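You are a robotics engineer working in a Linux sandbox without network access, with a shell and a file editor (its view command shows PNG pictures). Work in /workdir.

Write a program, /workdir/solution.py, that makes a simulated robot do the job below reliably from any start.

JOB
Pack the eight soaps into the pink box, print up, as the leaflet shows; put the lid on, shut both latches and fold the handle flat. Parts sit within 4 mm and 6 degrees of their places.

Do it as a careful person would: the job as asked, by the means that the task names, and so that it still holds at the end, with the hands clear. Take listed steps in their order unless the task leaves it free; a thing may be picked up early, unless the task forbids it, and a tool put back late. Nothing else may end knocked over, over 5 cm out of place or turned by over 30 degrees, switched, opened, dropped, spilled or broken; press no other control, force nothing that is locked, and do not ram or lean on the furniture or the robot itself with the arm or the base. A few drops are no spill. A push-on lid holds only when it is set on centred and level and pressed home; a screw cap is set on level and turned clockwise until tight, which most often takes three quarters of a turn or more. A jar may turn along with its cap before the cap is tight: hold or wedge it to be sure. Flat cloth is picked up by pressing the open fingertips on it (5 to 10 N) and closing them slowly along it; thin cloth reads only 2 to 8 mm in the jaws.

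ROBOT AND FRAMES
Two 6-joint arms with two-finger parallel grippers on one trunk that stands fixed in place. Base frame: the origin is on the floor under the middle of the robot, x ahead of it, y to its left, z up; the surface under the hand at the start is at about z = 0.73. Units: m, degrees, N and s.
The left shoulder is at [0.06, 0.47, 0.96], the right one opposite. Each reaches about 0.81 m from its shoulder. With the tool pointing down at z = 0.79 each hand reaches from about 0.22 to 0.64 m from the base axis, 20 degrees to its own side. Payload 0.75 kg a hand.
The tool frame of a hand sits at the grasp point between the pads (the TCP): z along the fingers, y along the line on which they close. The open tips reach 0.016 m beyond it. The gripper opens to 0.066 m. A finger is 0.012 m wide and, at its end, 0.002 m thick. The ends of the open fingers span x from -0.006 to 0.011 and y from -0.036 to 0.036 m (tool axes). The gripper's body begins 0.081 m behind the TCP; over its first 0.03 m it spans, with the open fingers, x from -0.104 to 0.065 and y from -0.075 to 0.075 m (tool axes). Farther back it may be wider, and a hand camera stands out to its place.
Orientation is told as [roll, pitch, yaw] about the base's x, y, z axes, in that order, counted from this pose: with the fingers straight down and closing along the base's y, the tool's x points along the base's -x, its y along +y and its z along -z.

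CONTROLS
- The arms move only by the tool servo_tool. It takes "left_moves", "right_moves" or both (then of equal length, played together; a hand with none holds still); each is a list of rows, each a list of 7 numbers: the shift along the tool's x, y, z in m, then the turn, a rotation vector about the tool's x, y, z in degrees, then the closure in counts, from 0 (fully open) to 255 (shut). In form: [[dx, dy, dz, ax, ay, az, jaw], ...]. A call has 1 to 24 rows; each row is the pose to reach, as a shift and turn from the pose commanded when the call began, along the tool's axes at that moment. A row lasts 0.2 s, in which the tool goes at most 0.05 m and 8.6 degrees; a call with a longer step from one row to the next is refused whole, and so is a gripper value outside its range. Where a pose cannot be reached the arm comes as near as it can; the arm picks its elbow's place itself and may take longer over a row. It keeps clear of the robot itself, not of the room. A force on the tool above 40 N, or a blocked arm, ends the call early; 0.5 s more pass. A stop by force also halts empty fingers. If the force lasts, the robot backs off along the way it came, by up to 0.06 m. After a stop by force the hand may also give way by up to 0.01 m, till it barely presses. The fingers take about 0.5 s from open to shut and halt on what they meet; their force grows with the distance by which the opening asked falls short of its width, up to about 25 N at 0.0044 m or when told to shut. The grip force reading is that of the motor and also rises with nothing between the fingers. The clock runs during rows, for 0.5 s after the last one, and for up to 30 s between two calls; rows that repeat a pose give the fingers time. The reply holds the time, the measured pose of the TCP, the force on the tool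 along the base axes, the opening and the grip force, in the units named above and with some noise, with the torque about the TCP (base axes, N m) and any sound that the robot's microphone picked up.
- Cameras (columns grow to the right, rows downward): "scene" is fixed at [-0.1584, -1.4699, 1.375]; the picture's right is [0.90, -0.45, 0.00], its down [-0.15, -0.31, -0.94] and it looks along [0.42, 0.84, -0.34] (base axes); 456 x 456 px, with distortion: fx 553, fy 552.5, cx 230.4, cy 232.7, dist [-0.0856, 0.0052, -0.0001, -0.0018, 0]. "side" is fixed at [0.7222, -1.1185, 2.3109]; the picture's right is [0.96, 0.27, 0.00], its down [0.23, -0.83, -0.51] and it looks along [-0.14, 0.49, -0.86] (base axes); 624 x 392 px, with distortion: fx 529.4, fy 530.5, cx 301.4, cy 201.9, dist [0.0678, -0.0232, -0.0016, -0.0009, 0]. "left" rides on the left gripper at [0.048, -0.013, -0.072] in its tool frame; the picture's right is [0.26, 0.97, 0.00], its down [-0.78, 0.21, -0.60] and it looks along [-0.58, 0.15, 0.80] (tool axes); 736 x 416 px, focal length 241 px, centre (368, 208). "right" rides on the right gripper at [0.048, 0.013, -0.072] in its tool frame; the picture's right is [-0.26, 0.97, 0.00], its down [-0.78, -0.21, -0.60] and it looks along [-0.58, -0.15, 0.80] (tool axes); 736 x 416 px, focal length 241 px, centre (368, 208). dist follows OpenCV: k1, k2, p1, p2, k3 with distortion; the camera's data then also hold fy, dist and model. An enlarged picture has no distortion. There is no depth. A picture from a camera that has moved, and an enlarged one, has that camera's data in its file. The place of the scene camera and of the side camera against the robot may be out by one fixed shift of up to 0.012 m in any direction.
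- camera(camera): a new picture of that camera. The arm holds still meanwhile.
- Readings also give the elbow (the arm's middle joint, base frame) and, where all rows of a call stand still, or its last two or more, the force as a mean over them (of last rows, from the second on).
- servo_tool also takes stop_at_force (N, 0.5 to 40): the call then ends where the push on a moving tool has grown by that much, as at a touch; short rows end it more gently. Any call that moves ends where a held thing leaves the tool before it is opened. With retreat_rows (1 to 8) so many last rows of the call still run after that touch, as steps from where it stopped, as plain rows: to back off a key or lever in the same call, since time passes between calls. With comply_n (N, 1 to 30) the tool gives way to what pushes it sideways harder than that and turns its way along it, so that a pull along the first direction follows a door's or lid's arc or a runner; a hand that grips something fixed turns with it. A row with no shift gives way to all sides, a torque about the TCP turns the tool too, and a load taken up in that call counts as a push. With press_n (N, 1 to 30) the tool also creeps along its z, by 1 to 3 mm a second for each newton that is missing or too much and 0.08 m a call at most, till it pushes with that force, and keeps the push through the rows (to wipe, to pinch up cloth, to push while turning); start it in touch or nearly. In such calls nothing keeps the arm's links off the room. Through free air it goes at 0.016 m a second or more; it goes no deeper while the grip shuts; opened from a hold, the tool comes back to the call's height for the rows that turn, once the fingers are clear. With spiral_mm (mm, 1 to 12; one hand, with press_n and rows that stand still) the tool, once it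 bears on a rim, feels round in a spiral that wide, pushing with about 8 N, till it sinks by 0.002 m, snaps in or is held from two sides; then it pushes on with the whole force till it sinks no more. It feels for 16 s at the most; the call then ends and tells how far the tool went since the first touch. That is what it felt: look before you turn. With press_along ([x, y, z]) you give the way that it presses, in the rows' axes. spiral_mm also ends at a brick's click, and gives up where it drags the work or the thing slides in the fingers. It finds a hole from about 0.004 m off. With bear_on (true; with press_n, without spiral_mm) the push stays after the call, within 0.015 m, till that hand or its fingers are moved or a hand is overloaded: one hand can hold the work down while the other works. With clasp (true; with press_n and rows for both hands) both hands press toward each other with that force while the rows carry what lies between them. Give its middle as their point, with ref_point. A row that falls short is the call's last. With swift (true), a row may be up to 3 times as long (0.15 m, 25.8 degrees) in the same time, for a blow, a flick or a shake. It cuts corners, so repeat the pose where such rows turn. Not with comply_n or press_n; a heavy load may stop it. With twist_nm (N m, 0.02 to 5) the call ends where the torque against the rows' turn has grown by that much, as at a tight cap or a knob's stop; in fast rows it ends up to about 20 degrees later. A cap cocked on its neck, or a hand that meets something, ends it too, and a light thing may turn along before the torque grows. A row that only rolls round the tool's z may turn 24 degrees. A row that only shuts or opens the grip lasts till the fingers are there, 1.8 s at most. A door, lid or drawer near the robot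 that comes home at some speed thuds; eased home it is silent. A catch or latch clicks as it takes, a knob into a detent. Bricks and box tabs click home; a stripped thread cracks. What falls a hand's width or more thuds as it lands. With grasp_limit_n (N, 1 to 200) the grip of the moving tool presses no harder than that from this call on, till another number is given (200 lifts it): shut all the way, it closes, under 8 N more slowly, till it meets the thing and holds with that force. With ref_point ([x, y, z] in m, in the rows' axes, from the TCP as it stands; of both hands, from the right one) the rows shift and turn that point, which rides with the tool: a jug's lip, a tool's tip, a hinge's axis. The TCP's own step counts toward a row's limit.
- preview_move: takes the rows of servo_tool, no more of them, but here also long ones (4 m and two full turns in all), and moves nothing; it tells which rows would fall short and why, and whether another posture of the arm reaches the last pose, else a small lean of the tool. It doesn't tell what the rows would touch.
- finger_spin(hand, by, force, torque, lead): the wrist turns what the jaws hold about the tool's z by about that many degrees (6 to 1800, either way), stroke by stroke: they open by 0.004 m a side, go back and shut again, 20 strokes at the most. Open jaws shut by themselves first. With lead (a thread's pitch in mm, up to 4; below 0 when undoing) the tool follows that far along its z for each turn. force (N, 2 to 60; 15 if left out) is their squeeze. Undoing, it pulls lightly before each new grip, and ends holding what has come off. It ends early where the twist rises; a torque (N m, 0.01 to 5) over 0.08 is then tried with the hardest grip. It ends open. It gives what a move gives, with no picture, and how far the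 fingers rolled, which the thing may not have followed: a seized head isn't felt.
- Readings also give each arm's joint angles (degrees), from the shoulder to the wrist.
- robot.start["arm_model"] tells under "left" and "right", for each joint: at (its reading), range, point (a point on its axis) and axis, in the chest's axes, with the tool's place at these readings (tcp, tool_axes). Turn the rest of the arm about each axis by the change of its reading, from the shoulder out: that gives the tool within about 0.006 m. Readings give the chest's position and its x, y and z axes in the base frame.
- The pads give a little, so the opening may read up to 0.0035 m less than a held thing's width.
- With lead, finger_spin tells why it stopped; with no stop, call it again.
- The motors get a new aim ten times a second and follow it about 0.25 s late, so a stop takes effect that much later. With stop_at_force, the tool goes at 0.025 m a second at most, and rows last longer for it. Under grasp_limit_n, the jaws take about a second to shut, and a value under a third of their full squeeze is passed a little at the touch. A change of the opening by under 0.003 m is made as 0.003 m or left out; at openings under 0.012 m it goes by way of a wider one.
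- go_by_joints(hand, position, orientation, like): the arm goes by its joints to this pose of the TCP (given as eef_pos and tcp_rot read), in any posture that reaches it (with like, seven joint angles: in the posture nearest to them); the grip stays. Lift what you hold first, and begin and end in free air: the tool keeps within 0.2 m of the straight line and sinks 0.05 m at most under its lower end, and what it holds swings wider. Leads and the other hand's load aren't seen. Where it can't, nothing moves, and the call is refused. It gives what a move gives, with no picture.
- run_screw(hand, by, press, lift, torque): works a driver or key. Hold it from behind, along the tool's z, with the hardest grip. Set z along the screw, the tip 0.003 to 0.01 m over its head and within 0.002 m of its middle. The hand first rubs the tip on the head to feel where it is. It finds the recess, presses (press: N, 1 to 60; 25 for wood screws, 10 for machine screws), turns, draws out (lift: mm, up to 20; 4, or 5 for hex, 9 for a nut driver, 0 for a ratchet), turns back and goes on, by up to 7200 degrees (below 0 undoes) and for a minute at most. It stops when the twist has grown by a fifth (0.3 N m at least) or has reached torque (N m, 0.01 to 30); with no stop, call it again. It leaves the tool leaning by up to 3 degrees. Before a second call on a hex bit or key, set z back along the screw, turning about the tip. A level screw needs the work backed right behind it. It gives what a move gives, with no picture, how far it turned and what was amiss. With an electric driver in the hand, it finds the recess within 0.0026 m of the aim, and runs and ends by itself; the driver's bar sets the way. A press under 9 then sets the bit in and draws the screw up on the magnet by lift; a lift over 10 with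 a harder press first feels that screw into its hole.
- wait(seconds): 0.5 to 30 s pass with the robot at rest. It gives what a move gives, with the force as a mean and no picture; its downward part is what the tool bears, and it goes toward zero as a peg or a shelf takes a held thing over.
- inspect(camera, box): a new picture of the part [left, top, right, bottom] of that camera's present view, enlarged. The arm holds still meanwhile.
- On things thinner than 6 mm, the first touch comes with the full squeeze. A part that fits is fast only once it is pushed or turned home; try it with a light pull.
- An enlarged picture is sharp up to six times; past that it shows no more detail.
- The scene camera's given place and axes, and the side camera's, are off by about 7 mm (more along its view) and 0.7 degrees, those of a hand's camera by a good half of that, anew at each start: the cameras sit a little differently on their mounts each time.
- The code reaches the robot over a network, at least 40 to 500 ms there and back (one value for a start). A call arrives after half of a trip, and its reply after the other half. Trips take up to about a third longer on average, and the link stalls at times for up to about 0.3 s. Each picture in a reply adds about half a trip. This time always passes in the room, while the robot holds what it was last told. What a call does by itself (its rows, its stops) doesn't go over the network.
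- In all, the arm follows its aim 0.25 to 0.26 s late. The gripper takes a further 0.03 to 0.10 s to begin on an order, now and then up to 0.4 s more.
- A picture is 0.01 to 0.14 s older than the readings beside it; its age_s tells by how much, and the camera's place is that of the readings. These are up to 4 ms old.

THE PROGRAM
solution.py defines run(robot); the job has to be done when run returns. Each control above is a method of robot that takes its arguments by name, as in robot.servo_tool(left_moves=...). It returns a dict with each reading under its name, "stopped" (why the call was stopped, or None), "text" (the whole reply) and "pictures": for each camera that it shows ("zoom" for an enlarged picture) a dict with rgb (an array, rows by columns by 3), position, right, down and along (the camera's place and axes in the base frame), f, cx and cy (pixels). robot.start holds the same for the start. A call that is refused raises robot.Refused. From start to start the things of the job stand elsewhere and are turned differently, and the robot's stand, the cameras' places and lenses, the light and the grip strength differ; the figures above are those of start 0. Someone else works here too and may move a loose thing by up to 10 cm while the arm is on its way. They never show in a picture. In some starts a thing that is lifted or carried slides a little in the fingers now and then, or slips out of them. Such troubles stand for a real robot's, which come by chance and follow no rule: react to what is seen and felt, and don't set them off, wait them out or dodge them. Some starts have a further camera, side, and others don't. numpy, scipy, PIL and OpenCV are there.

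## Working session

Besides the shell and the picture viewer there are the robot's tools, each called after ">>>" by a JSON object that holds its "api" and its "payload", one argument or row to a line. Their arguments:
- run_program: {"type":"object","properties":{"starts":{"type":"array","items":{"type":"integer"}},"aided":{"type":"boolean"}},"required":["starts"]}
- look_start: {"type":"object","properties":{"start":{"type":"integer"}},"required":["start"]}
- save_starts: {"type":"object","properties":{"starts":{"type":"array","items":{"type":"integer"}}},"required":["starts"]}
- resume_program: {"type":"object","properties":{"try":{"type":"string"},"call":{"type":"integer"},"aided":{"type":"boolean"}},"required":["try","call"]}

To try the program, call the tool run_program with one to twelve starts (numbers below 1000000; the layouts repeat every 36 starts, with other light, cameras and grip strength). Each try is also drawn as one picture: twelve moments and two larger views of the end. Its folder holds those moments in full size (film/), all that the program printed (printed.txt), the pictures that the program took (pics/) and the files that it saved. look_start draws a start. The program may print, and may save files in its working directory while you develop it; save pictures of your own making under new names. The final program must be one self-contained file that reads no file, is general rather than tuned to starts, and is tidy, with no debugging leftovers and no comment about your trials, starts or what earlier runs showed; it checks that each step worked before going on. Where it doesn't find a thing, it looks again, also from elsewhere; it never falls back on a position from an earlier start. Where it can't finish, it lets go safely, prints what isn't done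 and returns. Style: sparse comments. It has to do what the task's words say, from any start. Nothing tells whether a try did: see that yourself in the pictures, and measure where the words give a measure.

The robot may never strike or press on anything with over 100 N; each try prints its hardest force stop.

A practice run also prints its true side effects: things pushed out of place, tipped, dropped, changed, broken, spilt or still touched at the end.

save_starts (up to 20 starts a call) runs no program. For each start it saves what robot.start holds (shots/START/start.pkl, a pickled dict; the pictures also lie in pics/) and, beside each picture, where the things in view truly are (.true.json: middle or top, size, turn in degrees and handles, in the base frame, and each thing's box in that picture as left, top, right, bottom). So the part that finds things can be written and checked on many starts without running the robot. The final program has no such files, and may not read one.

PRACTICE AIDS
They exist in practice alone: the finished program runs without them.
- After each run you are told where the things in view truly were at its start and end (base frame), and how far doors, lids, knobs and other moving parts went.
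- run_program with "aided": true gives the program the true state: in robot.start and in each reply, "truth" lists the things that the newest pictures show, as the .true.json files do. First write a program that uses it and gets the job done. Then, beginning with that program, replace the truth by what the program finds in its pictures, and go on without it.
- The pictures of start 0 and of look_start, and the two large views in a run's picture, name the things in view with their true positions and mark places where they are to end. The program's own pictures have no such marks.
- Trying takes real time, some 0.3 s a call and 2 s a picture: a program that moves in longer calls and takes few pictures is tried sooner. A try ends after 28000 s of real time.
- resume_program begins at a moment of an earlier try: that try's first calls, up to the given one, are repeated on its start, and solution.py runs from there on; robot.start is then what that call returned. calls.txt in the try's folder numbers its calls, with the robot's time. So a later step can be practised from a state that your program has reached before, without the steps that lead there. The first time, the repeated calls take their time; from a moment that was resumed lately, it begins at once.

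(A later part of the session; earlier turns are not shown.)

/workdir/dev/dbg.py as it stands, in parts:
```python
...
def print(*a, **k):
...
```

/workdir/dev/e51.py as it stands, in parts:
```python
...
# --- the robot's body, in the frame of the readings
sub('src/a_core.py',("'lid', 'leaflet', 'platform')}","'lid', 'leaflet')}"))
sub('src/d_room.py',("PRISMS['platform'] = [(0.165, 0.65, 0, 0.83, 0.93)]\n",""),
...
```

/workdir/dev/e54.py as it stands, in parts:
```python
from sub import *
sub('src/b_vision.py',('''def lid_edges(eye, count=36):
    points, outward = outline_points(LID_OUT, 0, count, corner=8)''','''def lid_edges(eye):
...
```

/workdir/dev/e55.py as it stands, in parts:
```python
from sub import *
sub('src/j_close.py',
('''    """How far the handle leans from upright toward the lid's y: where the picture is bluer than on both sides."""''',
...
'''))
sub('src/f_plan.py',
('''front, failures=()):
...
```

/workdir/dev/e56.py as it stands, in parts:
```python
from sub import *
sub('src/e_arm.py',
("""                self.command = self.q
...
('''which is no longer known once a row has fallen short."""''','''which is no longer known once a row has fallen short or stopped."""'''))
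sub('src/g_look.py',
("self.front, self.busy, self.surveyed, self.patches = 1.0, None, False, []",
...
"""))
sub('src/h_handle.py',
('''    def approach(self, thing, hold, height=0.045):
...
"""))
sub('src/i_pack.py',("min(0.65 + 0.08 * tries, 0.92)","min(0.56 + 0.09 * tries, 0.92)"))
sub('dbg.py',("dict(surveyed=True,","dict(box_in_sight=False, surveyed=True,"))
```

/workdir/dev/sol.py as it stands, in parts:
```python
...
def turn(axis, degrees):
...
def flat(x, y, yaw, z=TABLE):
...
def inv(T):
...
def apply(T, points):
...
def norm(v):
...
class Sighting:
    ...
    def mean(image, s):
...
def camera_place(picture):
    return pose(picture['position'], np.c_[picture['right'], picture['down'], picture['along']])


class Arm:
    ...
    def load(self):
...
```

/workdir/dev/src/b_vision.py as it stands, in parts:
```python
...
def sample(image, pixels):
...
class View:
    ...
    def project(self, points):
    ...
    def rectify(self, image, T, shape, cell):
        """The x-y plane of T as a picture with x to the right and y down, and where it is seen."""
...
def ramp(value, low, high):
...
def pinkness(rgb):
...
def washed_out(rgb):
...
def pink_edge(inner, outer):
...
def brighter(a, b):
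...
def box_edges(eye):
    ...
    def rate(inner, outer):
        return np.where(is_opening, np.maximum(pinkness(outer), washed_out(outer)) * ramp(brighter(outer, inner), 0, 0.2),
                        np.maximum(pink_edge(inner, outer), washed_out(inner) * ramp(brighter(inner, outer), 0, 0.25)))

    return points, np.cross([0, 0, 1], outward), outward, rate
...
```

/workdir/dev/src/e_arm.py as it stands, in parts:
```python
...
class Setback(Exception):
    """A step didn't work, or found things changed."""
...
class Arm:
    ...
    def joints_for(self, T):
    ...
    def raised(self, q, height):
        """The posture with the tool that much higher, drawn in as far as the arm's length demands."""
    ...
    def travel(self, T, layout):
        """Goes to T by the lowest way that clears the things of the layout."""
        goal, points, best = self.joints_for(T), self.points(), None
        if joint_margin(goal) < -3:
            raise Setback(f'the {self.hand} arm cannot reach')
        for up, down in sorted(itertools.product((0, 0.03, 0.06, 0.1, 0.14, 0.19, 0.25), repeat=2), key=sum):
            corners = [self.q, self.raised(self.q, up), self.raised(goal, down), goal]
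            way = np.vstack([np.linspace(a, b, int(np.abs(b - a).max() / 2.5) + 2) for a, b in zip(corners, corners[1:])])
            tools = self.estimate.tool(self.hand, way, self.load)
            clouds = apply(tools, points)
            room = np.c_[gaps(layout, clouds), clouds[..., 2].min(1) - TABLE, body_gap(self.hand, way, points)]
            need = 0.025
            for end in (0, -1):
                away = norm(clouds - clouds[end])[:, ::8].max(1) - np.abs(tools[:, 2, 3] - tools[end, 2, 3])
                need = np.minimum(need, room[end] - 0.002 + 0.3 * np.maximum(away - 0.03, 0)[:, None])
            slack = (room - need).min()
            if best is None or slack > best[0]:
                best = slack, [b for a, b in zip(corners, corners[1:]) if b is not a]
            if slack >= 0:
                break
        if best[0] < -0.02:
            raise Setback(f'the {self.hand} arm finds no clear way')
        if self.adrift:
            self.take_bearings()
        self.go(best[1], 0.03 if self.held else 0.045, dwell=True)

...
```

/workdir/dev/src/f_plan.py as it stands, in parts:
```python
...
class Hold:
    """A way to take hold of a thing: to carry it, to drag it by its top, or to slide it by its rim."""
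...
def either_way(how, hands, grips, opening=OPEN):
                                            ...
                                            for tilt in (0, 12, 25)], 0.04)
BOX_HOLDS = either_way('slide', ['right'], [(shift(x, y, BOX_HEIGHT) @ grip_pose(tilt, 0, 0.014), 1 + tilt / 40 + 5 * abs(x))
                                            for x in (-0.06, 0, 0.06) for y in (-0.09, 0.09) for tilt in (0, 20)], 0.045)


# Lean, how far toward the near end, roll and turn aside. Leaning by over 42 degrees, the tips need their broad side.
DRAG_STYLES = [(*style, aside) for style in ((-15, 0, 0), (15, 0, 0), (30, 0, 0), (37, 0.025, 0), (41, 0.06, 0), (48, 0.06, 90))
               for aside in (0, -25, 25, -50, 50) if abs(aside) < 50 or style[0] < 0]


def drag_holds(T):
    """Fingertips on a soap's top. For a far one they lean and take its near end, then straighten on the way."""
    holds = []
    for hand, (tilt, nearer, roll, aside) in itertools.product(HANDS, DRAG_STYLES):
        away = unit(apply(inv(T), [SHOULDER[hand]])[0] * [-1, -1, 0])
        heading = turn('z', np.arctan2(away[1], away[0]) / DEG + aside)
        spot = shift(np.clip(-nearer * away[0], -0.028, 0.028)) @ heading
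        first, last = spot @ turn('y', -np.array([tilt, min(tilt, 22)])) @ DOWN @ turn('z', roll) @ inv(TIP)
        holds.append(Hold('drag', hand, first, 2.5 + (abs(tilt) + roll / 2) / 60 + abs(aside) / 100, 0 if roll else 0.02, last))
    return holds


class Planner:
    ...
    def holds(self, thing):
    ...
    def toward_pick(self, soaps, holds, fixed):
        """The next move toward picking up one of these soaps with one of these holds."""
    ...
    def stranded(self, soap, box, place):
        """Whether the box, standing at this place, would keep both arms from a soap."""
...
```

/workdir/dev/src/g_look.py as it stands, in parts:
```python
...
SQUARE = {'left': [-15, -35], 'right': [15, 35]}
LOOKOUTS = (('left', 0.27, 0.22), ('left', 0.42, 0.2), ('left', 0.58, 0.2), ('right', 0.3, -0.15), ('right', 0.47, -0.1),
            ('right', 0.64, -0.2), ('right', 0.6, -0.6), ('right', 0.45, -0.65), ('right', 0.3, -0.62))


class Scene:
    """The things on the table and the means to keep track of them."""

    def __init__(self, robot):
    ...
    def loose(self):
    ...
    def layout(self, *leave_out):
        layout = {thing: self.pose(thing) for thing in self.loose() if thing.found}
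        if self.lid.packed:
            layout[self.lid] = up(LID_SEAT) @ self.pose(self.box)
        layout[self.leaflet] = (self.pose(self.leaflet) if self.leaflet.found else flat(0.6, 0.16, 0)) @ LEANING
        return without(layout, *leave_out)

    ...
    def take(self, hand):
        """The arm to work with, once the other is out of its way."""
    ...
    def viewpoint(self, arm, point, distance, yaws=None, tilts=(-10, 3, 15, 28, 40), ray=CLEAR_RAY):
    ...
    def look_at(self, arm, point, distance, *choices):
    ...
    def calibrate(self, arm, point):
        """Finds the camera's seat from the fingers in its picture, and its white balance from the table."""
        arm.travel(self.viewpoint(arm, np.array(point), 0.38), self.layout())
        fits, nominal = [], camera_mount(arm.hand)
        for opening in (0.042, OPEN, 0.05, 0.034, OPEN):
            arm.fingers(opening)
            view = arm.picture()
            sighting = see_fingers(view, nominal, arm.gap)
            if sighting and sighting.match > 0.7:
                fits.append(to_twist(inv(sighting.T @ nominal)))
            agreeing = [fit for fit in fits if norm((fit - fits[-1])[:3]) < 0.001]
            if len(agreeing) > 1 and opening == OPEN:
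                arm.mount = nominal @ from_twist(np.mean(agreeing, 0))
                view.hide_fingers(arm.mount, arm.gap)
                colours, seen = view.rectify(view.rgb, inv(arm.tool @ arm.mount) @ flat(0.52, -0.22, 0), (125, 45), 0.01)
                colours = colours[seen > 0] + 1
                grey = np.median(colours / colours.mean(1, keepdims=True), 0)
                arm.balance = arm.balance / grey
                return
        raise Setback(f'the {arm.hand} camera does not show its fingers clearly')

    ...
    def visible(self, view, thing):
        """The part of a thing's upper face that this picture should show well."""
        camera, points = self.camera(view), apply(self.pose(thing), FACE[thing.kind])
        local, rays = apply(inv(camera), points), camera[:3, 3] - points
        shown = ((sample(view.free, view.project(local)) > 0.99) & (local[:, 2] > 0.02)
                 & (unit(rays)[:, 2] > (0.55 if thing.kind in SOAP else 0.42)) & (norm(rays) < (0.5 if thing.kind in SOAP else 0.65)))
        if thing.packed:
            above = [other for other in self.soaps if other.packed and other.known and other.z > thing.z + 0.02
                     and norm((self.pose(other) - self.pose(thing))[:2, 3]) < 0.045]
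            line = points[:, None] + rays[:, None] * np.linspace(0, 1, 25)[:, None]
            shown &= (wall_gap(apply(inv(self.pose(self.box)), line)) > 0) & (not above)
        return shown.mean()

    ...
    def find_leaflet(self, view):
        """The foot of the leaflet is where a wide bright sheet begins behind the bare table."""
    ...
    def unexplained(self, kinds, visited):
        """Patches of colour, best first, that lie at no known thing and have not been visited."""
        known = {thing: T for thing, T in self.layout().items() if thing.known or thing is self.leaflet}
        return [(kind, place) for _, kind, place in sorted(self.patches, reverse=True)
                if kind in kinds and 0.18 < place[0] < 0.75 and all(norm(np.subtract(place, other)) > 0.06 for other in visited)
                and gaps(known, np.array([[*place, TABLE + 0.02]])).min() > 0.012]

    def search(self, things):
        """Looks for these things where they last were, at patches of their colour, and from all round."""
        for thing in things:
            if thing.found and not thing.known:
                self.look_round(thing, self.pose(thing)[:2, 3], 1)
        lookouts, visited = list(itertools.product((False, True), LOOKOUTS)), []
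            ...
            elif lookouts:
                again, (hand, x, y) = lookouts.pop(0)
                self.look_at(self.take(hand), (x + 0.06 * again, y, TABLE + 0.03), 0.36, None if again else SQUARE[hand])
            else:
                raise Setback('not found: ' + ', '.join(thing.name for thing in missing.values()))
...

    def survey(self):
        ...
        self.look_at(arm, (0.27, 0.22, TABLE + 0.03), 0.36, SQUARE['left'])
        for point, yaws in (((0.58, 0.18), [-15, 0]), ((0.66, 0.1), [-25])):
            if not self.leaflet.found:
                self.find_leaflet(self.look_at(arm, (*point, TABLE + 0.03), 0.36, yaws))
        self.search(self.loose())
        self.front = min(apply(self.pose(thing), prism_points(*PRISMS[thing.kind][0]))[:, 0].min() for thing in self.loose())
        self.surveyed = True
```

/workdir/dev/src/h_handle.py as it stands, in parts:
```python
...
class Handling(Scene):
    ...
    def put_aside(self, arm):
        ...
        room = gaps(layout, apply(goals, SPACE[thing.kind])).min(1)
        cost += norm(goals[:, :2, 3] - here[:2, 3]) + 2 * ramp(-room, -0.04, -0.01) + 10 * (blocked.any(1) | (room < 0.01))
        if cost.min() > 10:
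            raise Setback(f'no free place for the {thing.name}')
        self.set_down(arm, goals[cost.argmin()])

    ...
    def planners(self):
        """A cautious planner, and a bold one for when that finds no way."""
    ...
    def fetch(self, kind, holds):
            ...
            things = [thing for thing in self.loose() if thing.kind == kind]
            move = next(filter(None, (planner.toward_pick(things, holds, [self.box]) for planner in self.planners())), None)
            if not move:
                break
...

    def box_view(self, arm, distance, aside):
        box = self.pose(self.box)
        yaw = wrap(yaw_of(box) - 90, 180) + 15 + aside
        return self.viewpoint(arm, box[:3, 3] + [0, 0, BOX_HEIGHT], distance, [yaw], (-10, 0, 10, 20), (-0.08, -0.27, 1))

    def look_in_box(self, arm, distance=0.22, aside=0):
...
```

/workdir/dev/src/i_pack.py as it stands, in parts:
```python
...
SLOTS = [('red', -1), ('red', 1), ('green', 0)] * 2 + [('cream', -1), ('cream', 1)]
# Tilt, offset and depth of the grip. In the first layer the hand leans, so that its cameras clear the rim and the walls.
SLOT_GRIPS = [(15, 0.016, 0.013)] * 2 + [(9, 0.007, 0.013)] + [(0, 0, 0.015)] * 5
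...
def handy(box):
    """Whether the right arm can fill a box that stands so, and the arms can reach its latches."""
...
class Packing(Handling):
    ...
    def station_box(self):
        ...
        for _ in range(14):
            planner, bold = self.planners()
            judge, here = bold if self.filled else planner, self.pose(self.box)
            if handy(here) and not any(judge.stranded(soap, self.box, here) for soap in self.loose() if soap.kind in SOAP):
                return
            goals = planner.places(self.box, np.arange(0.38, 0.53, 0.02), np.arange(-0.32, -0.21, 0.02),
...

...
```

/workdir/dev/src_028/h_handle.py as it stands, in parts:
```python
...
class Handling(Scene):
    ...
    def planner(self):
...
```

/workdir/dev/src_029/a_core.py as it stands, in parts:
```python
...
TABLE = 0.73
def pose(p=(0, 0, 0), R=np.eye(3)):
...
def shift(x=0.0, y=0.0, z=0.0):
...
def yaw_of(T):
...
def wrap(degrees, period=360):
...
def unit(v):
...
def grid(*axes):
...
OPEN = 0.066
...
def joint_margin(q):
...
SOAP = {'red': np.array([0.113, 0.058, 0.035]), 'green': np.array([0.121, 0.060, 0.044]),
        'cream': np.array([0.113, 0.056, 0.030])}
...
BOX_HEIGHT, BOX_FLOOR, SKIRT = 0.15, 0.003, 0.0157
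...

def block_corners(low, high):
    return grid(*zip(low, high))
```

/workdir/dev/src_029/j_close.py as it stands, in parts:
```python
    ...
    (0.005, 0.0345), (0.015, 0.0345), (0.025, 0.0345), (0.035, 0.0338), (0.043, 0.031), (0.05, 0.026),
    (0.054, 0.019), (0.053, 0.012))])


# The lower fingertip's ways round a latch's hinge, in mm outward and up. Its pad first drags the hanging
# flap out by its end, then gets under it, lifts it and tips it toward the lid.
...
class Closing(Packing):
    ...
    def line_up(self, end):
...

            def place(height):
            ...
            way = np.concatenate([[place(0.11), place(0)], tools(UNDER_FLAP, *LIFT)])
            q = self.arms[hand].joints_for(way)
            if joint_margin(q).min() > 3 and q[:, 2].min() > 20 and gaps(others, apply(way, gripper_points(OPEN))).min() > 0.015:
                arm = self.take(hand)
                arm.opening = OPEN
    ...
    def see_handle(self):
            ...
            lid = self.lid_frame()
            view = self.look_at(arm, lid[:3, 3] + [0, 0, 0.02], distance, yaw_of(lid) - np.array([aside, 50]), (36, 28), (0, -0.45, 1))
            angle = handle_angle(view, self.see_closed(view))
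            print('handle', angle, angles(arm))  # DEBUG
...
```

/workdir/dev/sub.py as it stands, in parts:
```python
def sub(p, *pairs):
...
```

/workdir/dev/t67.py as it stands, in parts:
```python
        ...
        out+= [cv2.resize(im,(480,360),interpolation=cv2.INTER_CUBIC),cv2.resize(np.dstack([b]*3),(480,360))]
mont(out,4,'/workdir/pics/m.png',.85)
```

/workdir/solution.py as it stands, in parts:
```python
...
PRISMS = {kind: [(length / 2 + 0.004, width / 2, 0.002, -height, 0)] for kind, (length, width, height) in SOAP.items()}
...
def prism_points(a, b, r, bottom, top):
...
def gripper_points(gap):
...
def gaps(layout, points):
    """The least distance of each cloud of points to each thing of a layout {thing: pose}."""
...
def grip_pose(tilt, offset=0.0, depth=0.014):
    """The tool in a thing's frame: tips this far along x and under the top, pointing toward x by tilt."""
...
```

```bash
cd /workdir/dev; cat > t84.py <<'E'
import pickle,glob,numpy as np,cv2,sys,os
import sol
from sol import *
class U(pickle.Unpickler):
    def find_class(s,m,n): return getattr(sol,n) if n in ('Job','Arm','Thing','Estimate','Scene') else super().find_class(m,n)
tiles=[]
for d in sorted(glob.glob('/workdir/runs/0[23][0-9]_start*')):
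    ss=sorted(glob.glob(d+'/s*.pkl'),key=lambda f:int(os.path.basename(f)[1:-4]) if os.path.basename(f)[1:-4].isdigit() else 1e9)
    if not ss or not os.path.exists(d+'/log.pkl'): continue
    try: j=U(open(ss[0],'rb')).load()
    except Exception as e: continue
    n0=os.path.basename(ss[0])[1:-4]
    if not n0.isdigit() or int(n0)>90: continue
    lf=j['leaflet']; x=j['estimate'].x[lf.slots]
    print(os.path.basename(d), int(d.split('start')[1])%36, n0, lf.found, x.round(3))
E
python t84.py
```

```text
020_start4 4 44 True [ 0.665  0.091 -6.   ]
021_start0 0 27 True [0.744 0.21  4.   ]
021_start21 21 27 True [0.685 0.13  4.   ]
021_start8 8 36 True [ 6.56e-01  7.00e-03 -1.00e+01]
022_start101 29 27 True [0.658 0.17  0.   ]
022_start102 30 26 True [ 0.674  0.055 -2.   ]
022_start103 31 27 True [ 0.729  0.317 -4.   ]
022_start104 32 29 True [ 0.697  0.134 -2.   ]
022_start105 33 37 True [ 0.693  0.164 -4.   ]
022_start107 35 41 True [0.654 0.092 6.   ]
022_start108 0 26 True [0.745 0.205 4.   ]
022_start109 1 38 True [ 0.597  0.293 -2.   ]
022_start110 2 26 True [0.748 0.19  0.   ]
022_start111 3 28 True [ 0.683  0.024 -6.   ]
022_start112 4 28 True [0.668 0.07  0.   ]
024_start101 29 26 True [0.658 0.17  0.   ]
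024_start104 32 26 True [ 0.702  0.149 -2.   ]
024_start105 33 36 True [ 0.693  0.164 -4.   ]
024_start107 35 30 True [0.659 0.112 8.   ]
024_start110 2 26 True [0.748 0.19  0.   ]
024_start111 3 27 True [ 0.684  0.029 -6.   ]
024_start113 5 31 True [0.706 0.182 4.   ]
024_start115 7 36 True [ 0.703  0.164 -2.   ]
024_start119 11 30 True [ 0.8    0.082 -6.   ]
024_start125 17 38 True [0.669 0.115 2.   ]
024_start131 23 27 True [0.688 0.17  0.   ]
026_start122 14 29 True [ 0.623  0.187 -2.   ]
026_start123 15 29 True [0.718 0.195 0.   ]
026_start127 19 29 True [0.779 0.189 8.   ]
026_start128 20 28 True [ 0.64   0.193 -4.   ]
026_start136 28 27 True [0.693 0.226 4.   ]
026_start139 31 27 True [ 0.729  0.317 -4.   ]
026_start140 32 27 True [ 0.702  0.139 -2.   ]
026_start142 34 28 True [0.653 0.11  0.   ]
026_start143 35 26 True [0.66  0.102 8.   ]
026_start146 2 28 True [0.748 0.255 0.   ]
026_start147 3 27 True [ 0.688  0.02  -2.   ]
026_start155 11 28 True [ 0.799  0.077 -6.   ]
028_start181 1 30 True [ 0.592  0.298 -2.   ]
028_start191 11 27 True [ 0.801  0.087 -6.   ]
028_start194 14 29 True [ 0.623  0.187 -2.   ]
028_start195 15 27 True [0.718 0.19  0.   ]
028_start196 16 32 True [0.618 0.12  0.   ]
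028_start197 17 28 True [0.668 0.11  0.   ]
028_start198 18 30 True [0.628 0.146 4.   ]
028_start200 20 29 True [ 0.642  0.209 -6.   ]
028_start208 28 29 True [0.692 0.241 4.   ]
028_start212 32 29 True [0.708 0.16  0.   ]
028_start214 34 29 True [0.669 0.12  2.   ]
028_start215 35 28 True [0.659 0.112 8.   ]
029_start216 0 28 True [0.74  0.204 4.   ]
029_start218 2 27 True [0.747 0.182 2.   ]
029_start219 3 28 True [ 0.693  0.019 -2.   ]
029_start220 4 27 True [0.671 0.065 2.   ]
029_start221 5 28 True [0.71  0.197 4.   ]
029_start222 6 29 True [0.673 0.16  2.   ]
029_start223 7 37 True [0.702 0.155 0.   ]
029_start224 8 28 True [0.678 0.    0.   ]
029_start225 9 28 True [ 0.67   0.131 -4.   ]
029_start226 10 27 True [ 0.756  0.205 -4.   ]
029_start228 12 27 True [ 0.715  0.181 -6.   ]
029_start229 13 28 True [0.648 0.225 0.   ]
034_start235 19 28 True [0.783 0.164 8.   ]
034_start237 21 28 True [0.685 0.13  4.   ]
034_start238 22 28 True [0.677 0.119 6.   ]
034_start239 23 27 True [0.692 0.18  2.   ]
034_start240 24 29 True [ 0.652  0.222 -4.   ]
034_start241 25 30 True [0.658 0.285 0.   ]
034_start242 26 66 True [ 0.658  0.072 -6.   ]
034_start243 27 29 True [0.669 0.255 2.   ]
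034_start245 29 28 True [0.663 0.185 0.   ]
034_start246 30 28 True [ 0.67   0.055 -4.   ]
034_start247 31 31 True [ 0.729  0.317 -4.   ]
034_start249 33 36 True [ 0.692  0.149 -4.   ]
035_start237 21 28 True [0.679 0.125 2.   ]
035_start238 22 28 True [0.67  0.119 4.   ]
035_start242 26 65 True [ 0.658  0.072 -6.   ]
035_start243 27 28 True [0.678 0.225 4.   ]
035_start246 30 29 True [ 0.67   0.055 -4.   ]
035_start258 6 28 True [0.673 0.16  2.   ]
035_start261 9 30 True [ 0.665  0.121 -4.   ]
035_start263 11 29 True [ 0.799  0.077 -6.   ]
035_start265 13 28 True [0.648 0.22  0.   ]
035_start269 17 27 True [0.669 0.11  2.   ]
035_start271 19 29 True [0.786 0.18  8.   ]
035_start283 31 30 True [ 0.734  0.317 -4.   ]
037_start111 3 28 True [ 0.679  0.024 -8.   ]
037_start218 2 27 True [0.747 0.182 2.   ]
037_start225 9 27 True [ 0.671  0.136 -4.   ]
037_start269 17 27 True [0.669 0.11  2.   ]
037_start290 2 30 True [0.748 0.215 0.   ]
037_start291 3 30 True [0.707 0.027 6.   ]
037_start292 4 29 True [0.67 0.08 2.  ]
037_start298 10 29 True [ 0.758  0.212 -6.   ]
037_start302 14 28 True [ 0.623  0.187 -2.   ]
037_start305 17 30 True [0.669 0.105 2.   ]
037_start310 22 29 True [0.671 0.109 4.   ]
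037_start341 17 28 True [0.669 0.115 2.   ]
```

```bash
cd /workdir/dev; cat > t85.py <<'E'
import pickle,glob,numpy as np,cv2,sys,os
import sol
from sol import *
class U(pickle.Unpickler):
    def find_class(s,m,n): return getattr(sol,n) if n in ('Job','Arm','Thing','Estimate','Scene') else super().find_class(m,n)
tiles={}
for d in sorted(glob.glob('/workdir/runs/0[23][0-9]_start*')):
    lay=int(d.split('start')[1])%36
    if lay in tiles: continue
    ss=sorted([f for f in glob.glob(d+'/s*.pkl') if os.path.basename(f)[1:-4].isdigit()],key=lambda f:int(os.path.basename(f)[1:-4]))
    if not ss or not os.path.exists(d+'/log.pkl'): continue
    try: j=U(open(ss[0],'rb')).load()
    except Exception as e: continue
    n0=int(os.path.basename(ss[0])[1:-4])
    if n0>90: continue
    L=pickle.load(open(d+'/log.pkl','rb'))
    lf=j['leaflet']; T=flat(*j['estimate'].x[lf.slots])
    best=None
    for e in L:
        if e['hand']!='left' or 'zoom' in e: continue
        fs=[f for f in glob.glob(d+'/pics/*_left.png') if int(os.path.basename(f)[:3]) in (e['n'],e['n']+1,e['n']+2,e['n']+3)]
        P=T@turn('y',27)
        uu,vv=np.meshgrid(np.linspace(0.23,-0.23,300),np.linspace(0.3,0,196))
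        pts=apply(inv(e['cam'])@P,np.stack([0*uu,uu,vv],-1).reshape(-1,3))
        px=pts[:,:2]/np.maximum(pts[:,2:],0.01)*241+[368,208]
        ok=((px>0)&(px<[736,416])).all(1).mean()
        if best is None or ok>best[0]: best=ok,e,px
    ok,e,px=best
    # find picture whose camera position is closest
    import json
    c=[(np.linalg.norm(np.array(json.load(open(f))['position'])-e['cam'][:3,3])+0.0005*abs(int(os.path.basename(f)[:3])-e['n']),f) for f in glob.glob(d+'/pics/*_left.json')]
    im=cv2.imread(min(c)[1][:-5]+'.png')
    t=cv2.remap(im,px.reshape(196,300,2).astype(np.float32),None,cv2.INTER_CUBIC)
    cv2.putText(t,str(lay),(2,14),0,0.5,(0,0,255),1)
    tiles[lay]=t
ts=[tiles[k] for k in sorted(tiles)]
while len(ts)%6: ts.append(ts[0]*0)
cv2.imwrite('/workdir/pics/m.png',np.vstack([np.hstack(ts[i:i+6]) for i in range(0,len(ts),6)]))
print(len(tiles))
E
python t85.py
```

```text
36
```

View /workdir/pics/m.png

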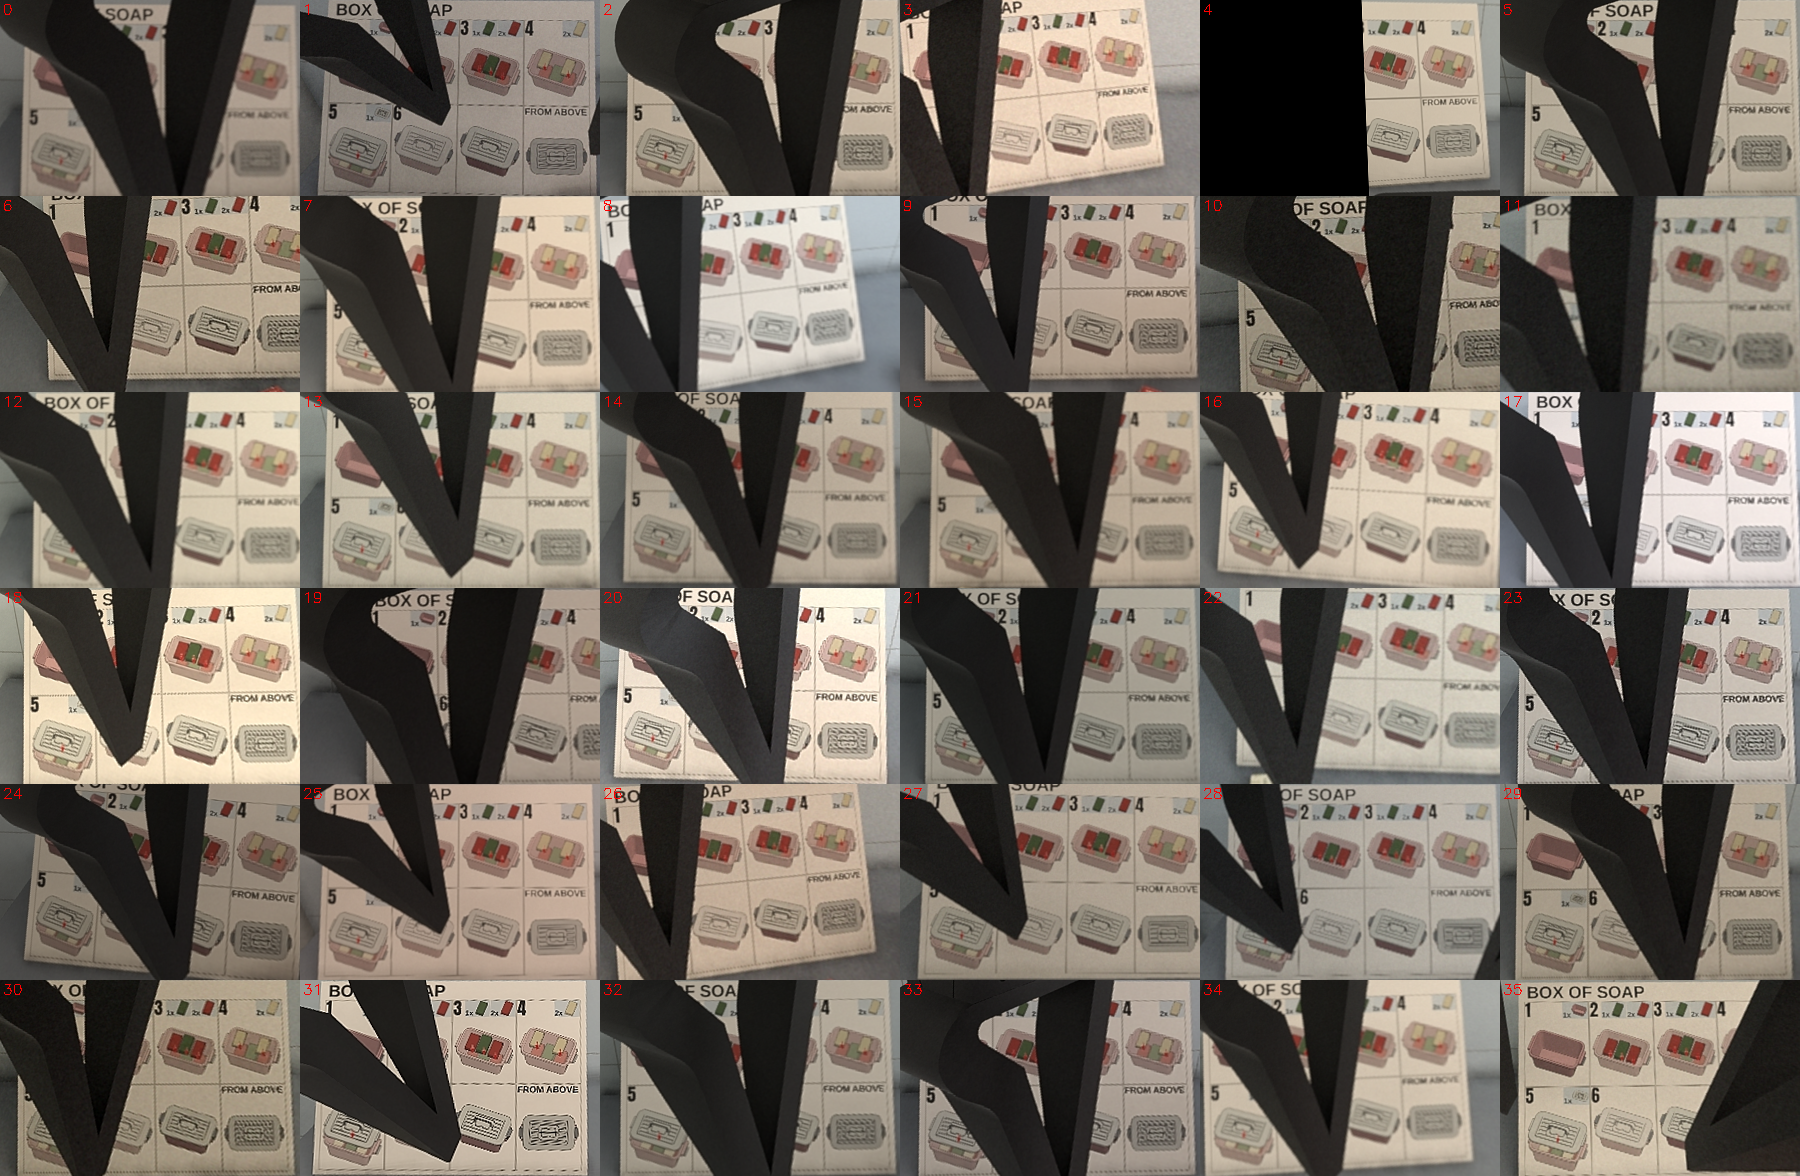

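```bash
cd /workdir/dev; cp -r src src_037; cat > /tmp/e1.py <<'E'
import sys; sys.path.insert(0,'/workdir/dev')
from sub import *
sub('src/a_core.py',("""def block_corners(low, high):
    return grid(*zip(low, high))


""",""))
sub('src/b_vision.py',("""        return np.where(is_opening, np.maximum(pinkness(outer), washed_out(outer)) * ramp(brighter(outer, inner), 0, 0.2),
                        np.maximum(pink_edge(inner, outer), washed_out(inner) * ramp(brighter(inner, outer), 0, 0.25)))
""","""        inside = np.maximum(pinkness(outer), washed_out(outer)) * ramp(brighter(outer, inner), 0, 0.2)
        outside = np.maximum(pink_edge(inner, outer), washed_out(inner) * ramp(brighter(inner, outer), 0, 0.25))
        return np.where(is_opening, inside, outside)
"""))
sub('src/e_arm.py',("""        for up, down in sorted(itertools.product((0, 0.03, 0.06, 0.1, 0.14, 0.19, 0.25), repeat=2), key=sum):
            corners = [self.q, self.raised(self.q, up), self.raised(goal, down), goal]
            way = np.vstack([np.linspace(a, b, int(np.abs(b - a).max() / 2.5) + 2) for a, b in zip(corners, corners[1:])])
""","""        for rise, fall in sorted(itertools.product((0, 0.03, 0.06, 0.1, 0.14, 0.19, 0.25), repeat=2), key=sum):
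            corners = [self.q, self.raised(self.q, rise), self.raised(goal, fall), goal]
            legs = list(zip(corners, corners[1:]))
            way = np.vstack([np.linspace(a, b, int(np.abs(b - a).max() / 2.5) + 2) for a, b in legs])
"""),("[b for a, b in zip(corners, corners[1:]) if b is not a]","[b for a, b in legs if b is not a]"))
sub('src/f_plan.py',("""BOX_HOLDS = either_way('slide', ['right'], [(shift(x, y, BOX_HEIGHT) @ grip_pose(tilt, 0, 0.014), 1 + tilt / 40 + 5 * abs(x))
                                            for x in (-0.06, 0, 0.06) for y in (-0.09, 0.09) for tilt in (0, 20)], 0.045)

""","""BOX_HOLDS = either_way('slide', ['right'], [(shift(x, y, BOX_HEIGHT) @ grip_pose(tilt), 1 + tilt / 40 + 5 * abs(x))
                                            for x, y, tilt in grid((-0.06, 0, 0.06), (-0.09, 0.09), (0, 20))], 0.045)
"""),("""DRAG_STYLES = [(*style, aside) for style in ((-15, 0, 0), (15, 0, 0), (30, 0, 0), (37, 0.025, 0), (41, 0.06, 0), (48, 0.06, 90))
""","""DRAG_STYLES = [(*style, aside)
               for style in ((-15, 0, 0), (15, 0, 0), (30, 0, 0), (37, 0.025, 0), (41, 0.06, 0), (48, 0.06, 90))
"""),("""        holds.append(Hold('drag', hand, first, 2.5 + (abs(tilt) + roll / 2) / 60 + abs(aside) / 100, 0 if roll else 0.02, last))
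""","""        cost = 2.5 + (abs(tilt) + roll / 2) / 60 + abs(aside) / 100
        holds.append(Hold('drag', hand, first, cost, 0 if roll else 0.02, last))
"""))
sub('src/g_look.py',("""LOOKOUTS = (('left', 0.27, 0.22), ('left', 0.42, 0.2), ('left', 0.58, 0.2), ('right', 0.3, -0.15), ('right', 0.47, -0.1),
            ('right', 0.64, -0.2), ('right', 0.6, -0.6), ('right', 0.45, -0.65), ('right', 0.3, -0.62))
""","""LOOKOUTS = (('left', 0.27, 0.22), ('left', 0.42, 0.2), ('left', 0.58, 0.2),
            ('right', 0.3, -0.15), ('right', 0.47, -0.1), ('right', 0.64, -0.2),
            ('right', 0.6, -0.6), ('right', 0.45, -0.65), ('right', 0.3, -0.62))
LEAFLET_LOOKOUTS = ((0.58, 0.18, [-15, 0]), (0.66, 0.1, [-25]), (0.62, 0.32, [0, 15]), (0.6, 0.0, [-40, -25]))
# Until the leaflet has been seen, the arms keep out of the far left of the table.
FAR_LEFT = flat(0.6, 0.16, 0)
"""),("self.leaflet.found else flat(0.6, 0.16, 0))","self.leaflet.found else FAR_LEFT)"),
("""                colours, seen = view.rectify(view.rgb, inv(arm.tool @ arm.mount) @ flat(0.52, -0.22, 0), (125, 45), 0.01)
""","""                table = inv(arm.tool @ arm.mount) @ flat(0.52, -0.22, 0)
                colours, seen = view.rectify(view.rgb, table, (125, 45), 0.01)
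"""),("""        shown = ((sample(view.free, view.project(local)) > 0.99) & (local[:, 2] > 0.02)
                 & (unit(rays)[:, 2] > (0.55 if thing.kind in SOAP else 0.42)) & (norm(rays) < (0.5 if thing.kind in SOAP else 0.65)))
""","""        steep, near = (0.55, 0.5) if thing.kind in SOAP else (0.42, 0.65)
        shown = ((sample(view.free, view.project(local)) > 0.99) & (local[:, 2] > 0.02)
                 & (unit(rays)[:, 2] > steep) & (norm(rays) < near))
"""),("""                if kind in kinds and 0.18 < place[0] < 0.75 and all(norm(np.subtract(place, other)) > 0.06 for other in visited)
""","""                if kind in kinds and 0.18 < place[0] < 0.75
                and all(norm(np.subtract(place, other)) > 0.06 for other in visited)
"""),("""                self.look_at(self.take(hand), (x + 0.06 * again, y, TABLE + 0.03), 0.36, None if again else SQUARE[hand])
""","""                yaws = None if again else SQUARE[hand]
                self.look_at(self.take(hand), (x + 0.06 * again, y, TABLE + 0.03), 0.36, yaws)
"""),("""        for point, yaws in (((0.58, 0.18), [-15, 0]), ((0.66, 0.1), [-25])):
            if not self.leaflet.found:
                self.find_leaflet(self.look_at(arm, (*point, TABLE + 0.03), 0.36, yaws))
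        self.search(self.loose())
        self.front = min(apply(self.pose(thing), prism_points(*PRISMS[thing.kind][0]))[:, 0].min() for thing in self.loose())
""","""        for x, y, yaws in LEAFLET_LOOKOUTS:
            if not self.leaflet.found:
                self.find_leaflet(self.look_at(arm, (x, y, TABLE + 0.03), 0.36, yaws))
        if not self.leaflet.found:
            raise Setback('not found: leaflet')
        self.search(self.loose())
        feet = [apply(self.pose(thing), prism_points(*PRISMS[thing.kind][0])) for thing in self.loose()]
        self.front = np.vstack(feet)[:, 0].min()
"""))
sub('src/h_handle.py',("""        cost += norm(goals[:, :2, 3] - here[:2, 3]) + 2 * ramp(-room, -0.04, -0.01) + 10 * (blocked.any(1) | (room < 0.01))
""","""        cost += norm(goals[:, :2, 3] - here[:2, 3]) + 2 * ramp(-room, -0.04, -0.01)
        cost += 10 * (blocked.any(1) | (room < 0.01))
"""),("""            move = next(filter(None, (planner.toward_pick(things, holds, [self.box]) for planner in self.planners())), None)
""","""            planner, bold = self.planners()
            move = planner.toward_pick(things, holds, [self.box]) or bold.toward_pick(things, holds, [self.box])
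"""),("""        yaw = wrap(yaw_of(box) - 90, 180) + 15 + aside
        return self.viewpoint(arm, box[:3, 3] + [0, 0, BOX_HEIGHT], distance, [yaw], (-10, 0, 10, 20), (-0.08, -0.27, 1))
""","""        middle, yaw = box[:3, 3] + [0, 0, BOX_HEIGHT], wrap(yaw_of(box) - 90, 180) + 15 + aside
        return self.viewpoint(arm, middle, distance, [yaw], (-10, 0, 10, 20), (-0.08, -0.27, 1))
"""))
sub('src/i_pack.py',("# Tilt, offset and depth of the grip. In the first layer the hand leans, so that its cameras clear the rim and the walls.",
"# Tilt, offset and depth of the grip. In the first layer the hand leans, so that its cameras clear the rim."),
("""            if handy(here) and not any(judge.stranded(soap, self.box, here) for soap in self.loose() if soap.kind in SOAP):
""","""            soaps = [thing for thing in self.loose() if thing.kind in SOAP]
            if handy(here) and not any(judge.stranded(soap, self.box, here) for soap in soaps):
"""))
sub('src/j_close.py',("""            q = self.arms[hand].joints_for(way)
            if joint_margin(q).min() > 3 and q[:, 2].min() > 20 and gaps(others, apply(way, gripper_points(OPEN))).min() > 0.015:
""","""            q, room = self.arms[hand].joints_for(way), gaps(others, apply(way, gripper_points(OPEN))).min()
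            if joint_margin(q).min() > 3 and q[:, 2].min() > 20 and room > 0.015:
"""),("""            view = self.look_at(arm, lid[:3, 3] + [0, 0, 0.02], distance, yaw_of(lid) - np.array([aside, 50]), (36, 28), (0, -0.45, 1))
""","""            yaws = yaw_of(lid) - np.array([aside, 50])
            view = self.look_at(arm, lid[:3, 3] + [0, 0, 0.02], distance, yaws, (36, 28), (0, -0.45, 1))
"""),("""    (0.054, 0.019), (0.053, 0.012))])


""","""    (0.054, 0.019), (0.053, 0.012))])

"""))
E
python /tmp/e1.py && cd .. && python dev/build.py && awk 'length>120{print FNR": "$0}' solution.py; grep -n "print(" solution.py; python -c "import solution"; sed -n 195,215p solution.py | cut -c1-130
```

```text
396:def search_print(view, kind, T, reach, turns):
412:def fit_print(view, kind, T):
443:    for guess in search_print(view, kind, T, reach, turns)[:tries]:
444:        sighting = fit_print(view, kind, guess)
446:            sighting = fit_print(view, kind, sighting.T)
2314:            print('Setback:', setback)
2334:        print('Not done: ' + ', '.join(left) if left else 'The box is packed and shut.')
    a, b, r = outline
    angles = (np.arange(4 * corner) + 0.5) / corner * np.pi / 2
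    rows = [[np.sign(c) * (a - r) + r * c, np.sign(s) * (b - r) + r * s, z, c, s, 0]
            for c, s in zip(np.cos(angles), np.sin(angles))]
    for s in (1, -1):
        rows += [[t * (a - r), s * b, z, 0, s, 0] for t in np.linspace(-1, 1, along)]
        rows += [[s * a, t * (b - r), z, s, 0, 0] for t in np.linspace(-1, 1, across)]
    return np.hsplit(np.array(rows), 2)


# Grey pictures of the printed faces, 1 mm a pixel (JPEG).
PRINT_PICTURES = {
    'red': (
        '/9j/4AAQSkZJRgABAQAAAQABAAD/2wBDAA4KCw0LCQ4NDA0QDw4RFiQXFhQUFiwgIRokNC43NjMuMjI6QVNGOj1OPjIySGJJTlZYXV5dOEVm'
        'bWVabFNbXVn/wAALCAA0AGgBAREA/8QAGgAAAgMBAQAAAAAAAAAAAAAABAUBAgMGAP/EAD0QAAIBAwMCAwQFCAsAAAAAAAECAwAEEQUSIRMx'
        'FFFhIkGxwSNxc3SBBjIzUmJykaEVJDQ1QkNFU4Lh8f/aAAgBAQAAPwBBbcwx+qj4U1XT03SAiU7BxxgNyBkYB45qRYQkKCZI9wXazYIYkZwO'
        'PcapcWMUcDypIW2qe44LBsHn5VNjDDLBueLLAnndjdxwB60RLHaxorLAo9sKSzZ/l6VhftEJh4dY1UryFwcHJ/6oPquOzYq8d3KhyGB+sA0Q'
        't2H/AEkMLf8AAD4V0FgbZ000+HiBLuBj3fVWlvbxDwBjijAWV+3u7Vzmq7SpRY1Rtx7UqtSGt4ieBtFNLjTumjmOUu6AMeMBkPZh86zv7FbX'
        'iKUysrMsg2424xz37c1aXSmWSNI5kcMoZ88dPIByfTnvVYNPe6mC2geSEuE6mP54reewt41mUNcpJGpI6sYCtjypVk1HNTWiV0FgSBpHP+ZJ'
        'WlhO6jTBnhrhwf4ilN2wlu4z5yHNK7QDw8QPbaK6zT41crGIkMahU+nYhjGx78HjkdvWl11JNJqW628LHMdzM0cnDejbjj8KYzRBrUytHCxu'
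        'tscyiZRsCj/Cc48jSvRoUj1C53qrmBN6E5YAhhg+z3ovUH26ZLJGxRmlCnb1FBBByMMa5/NVJqOasua6LT/zdH+0kqbP/SvvEnxFJs/11c/7'
```

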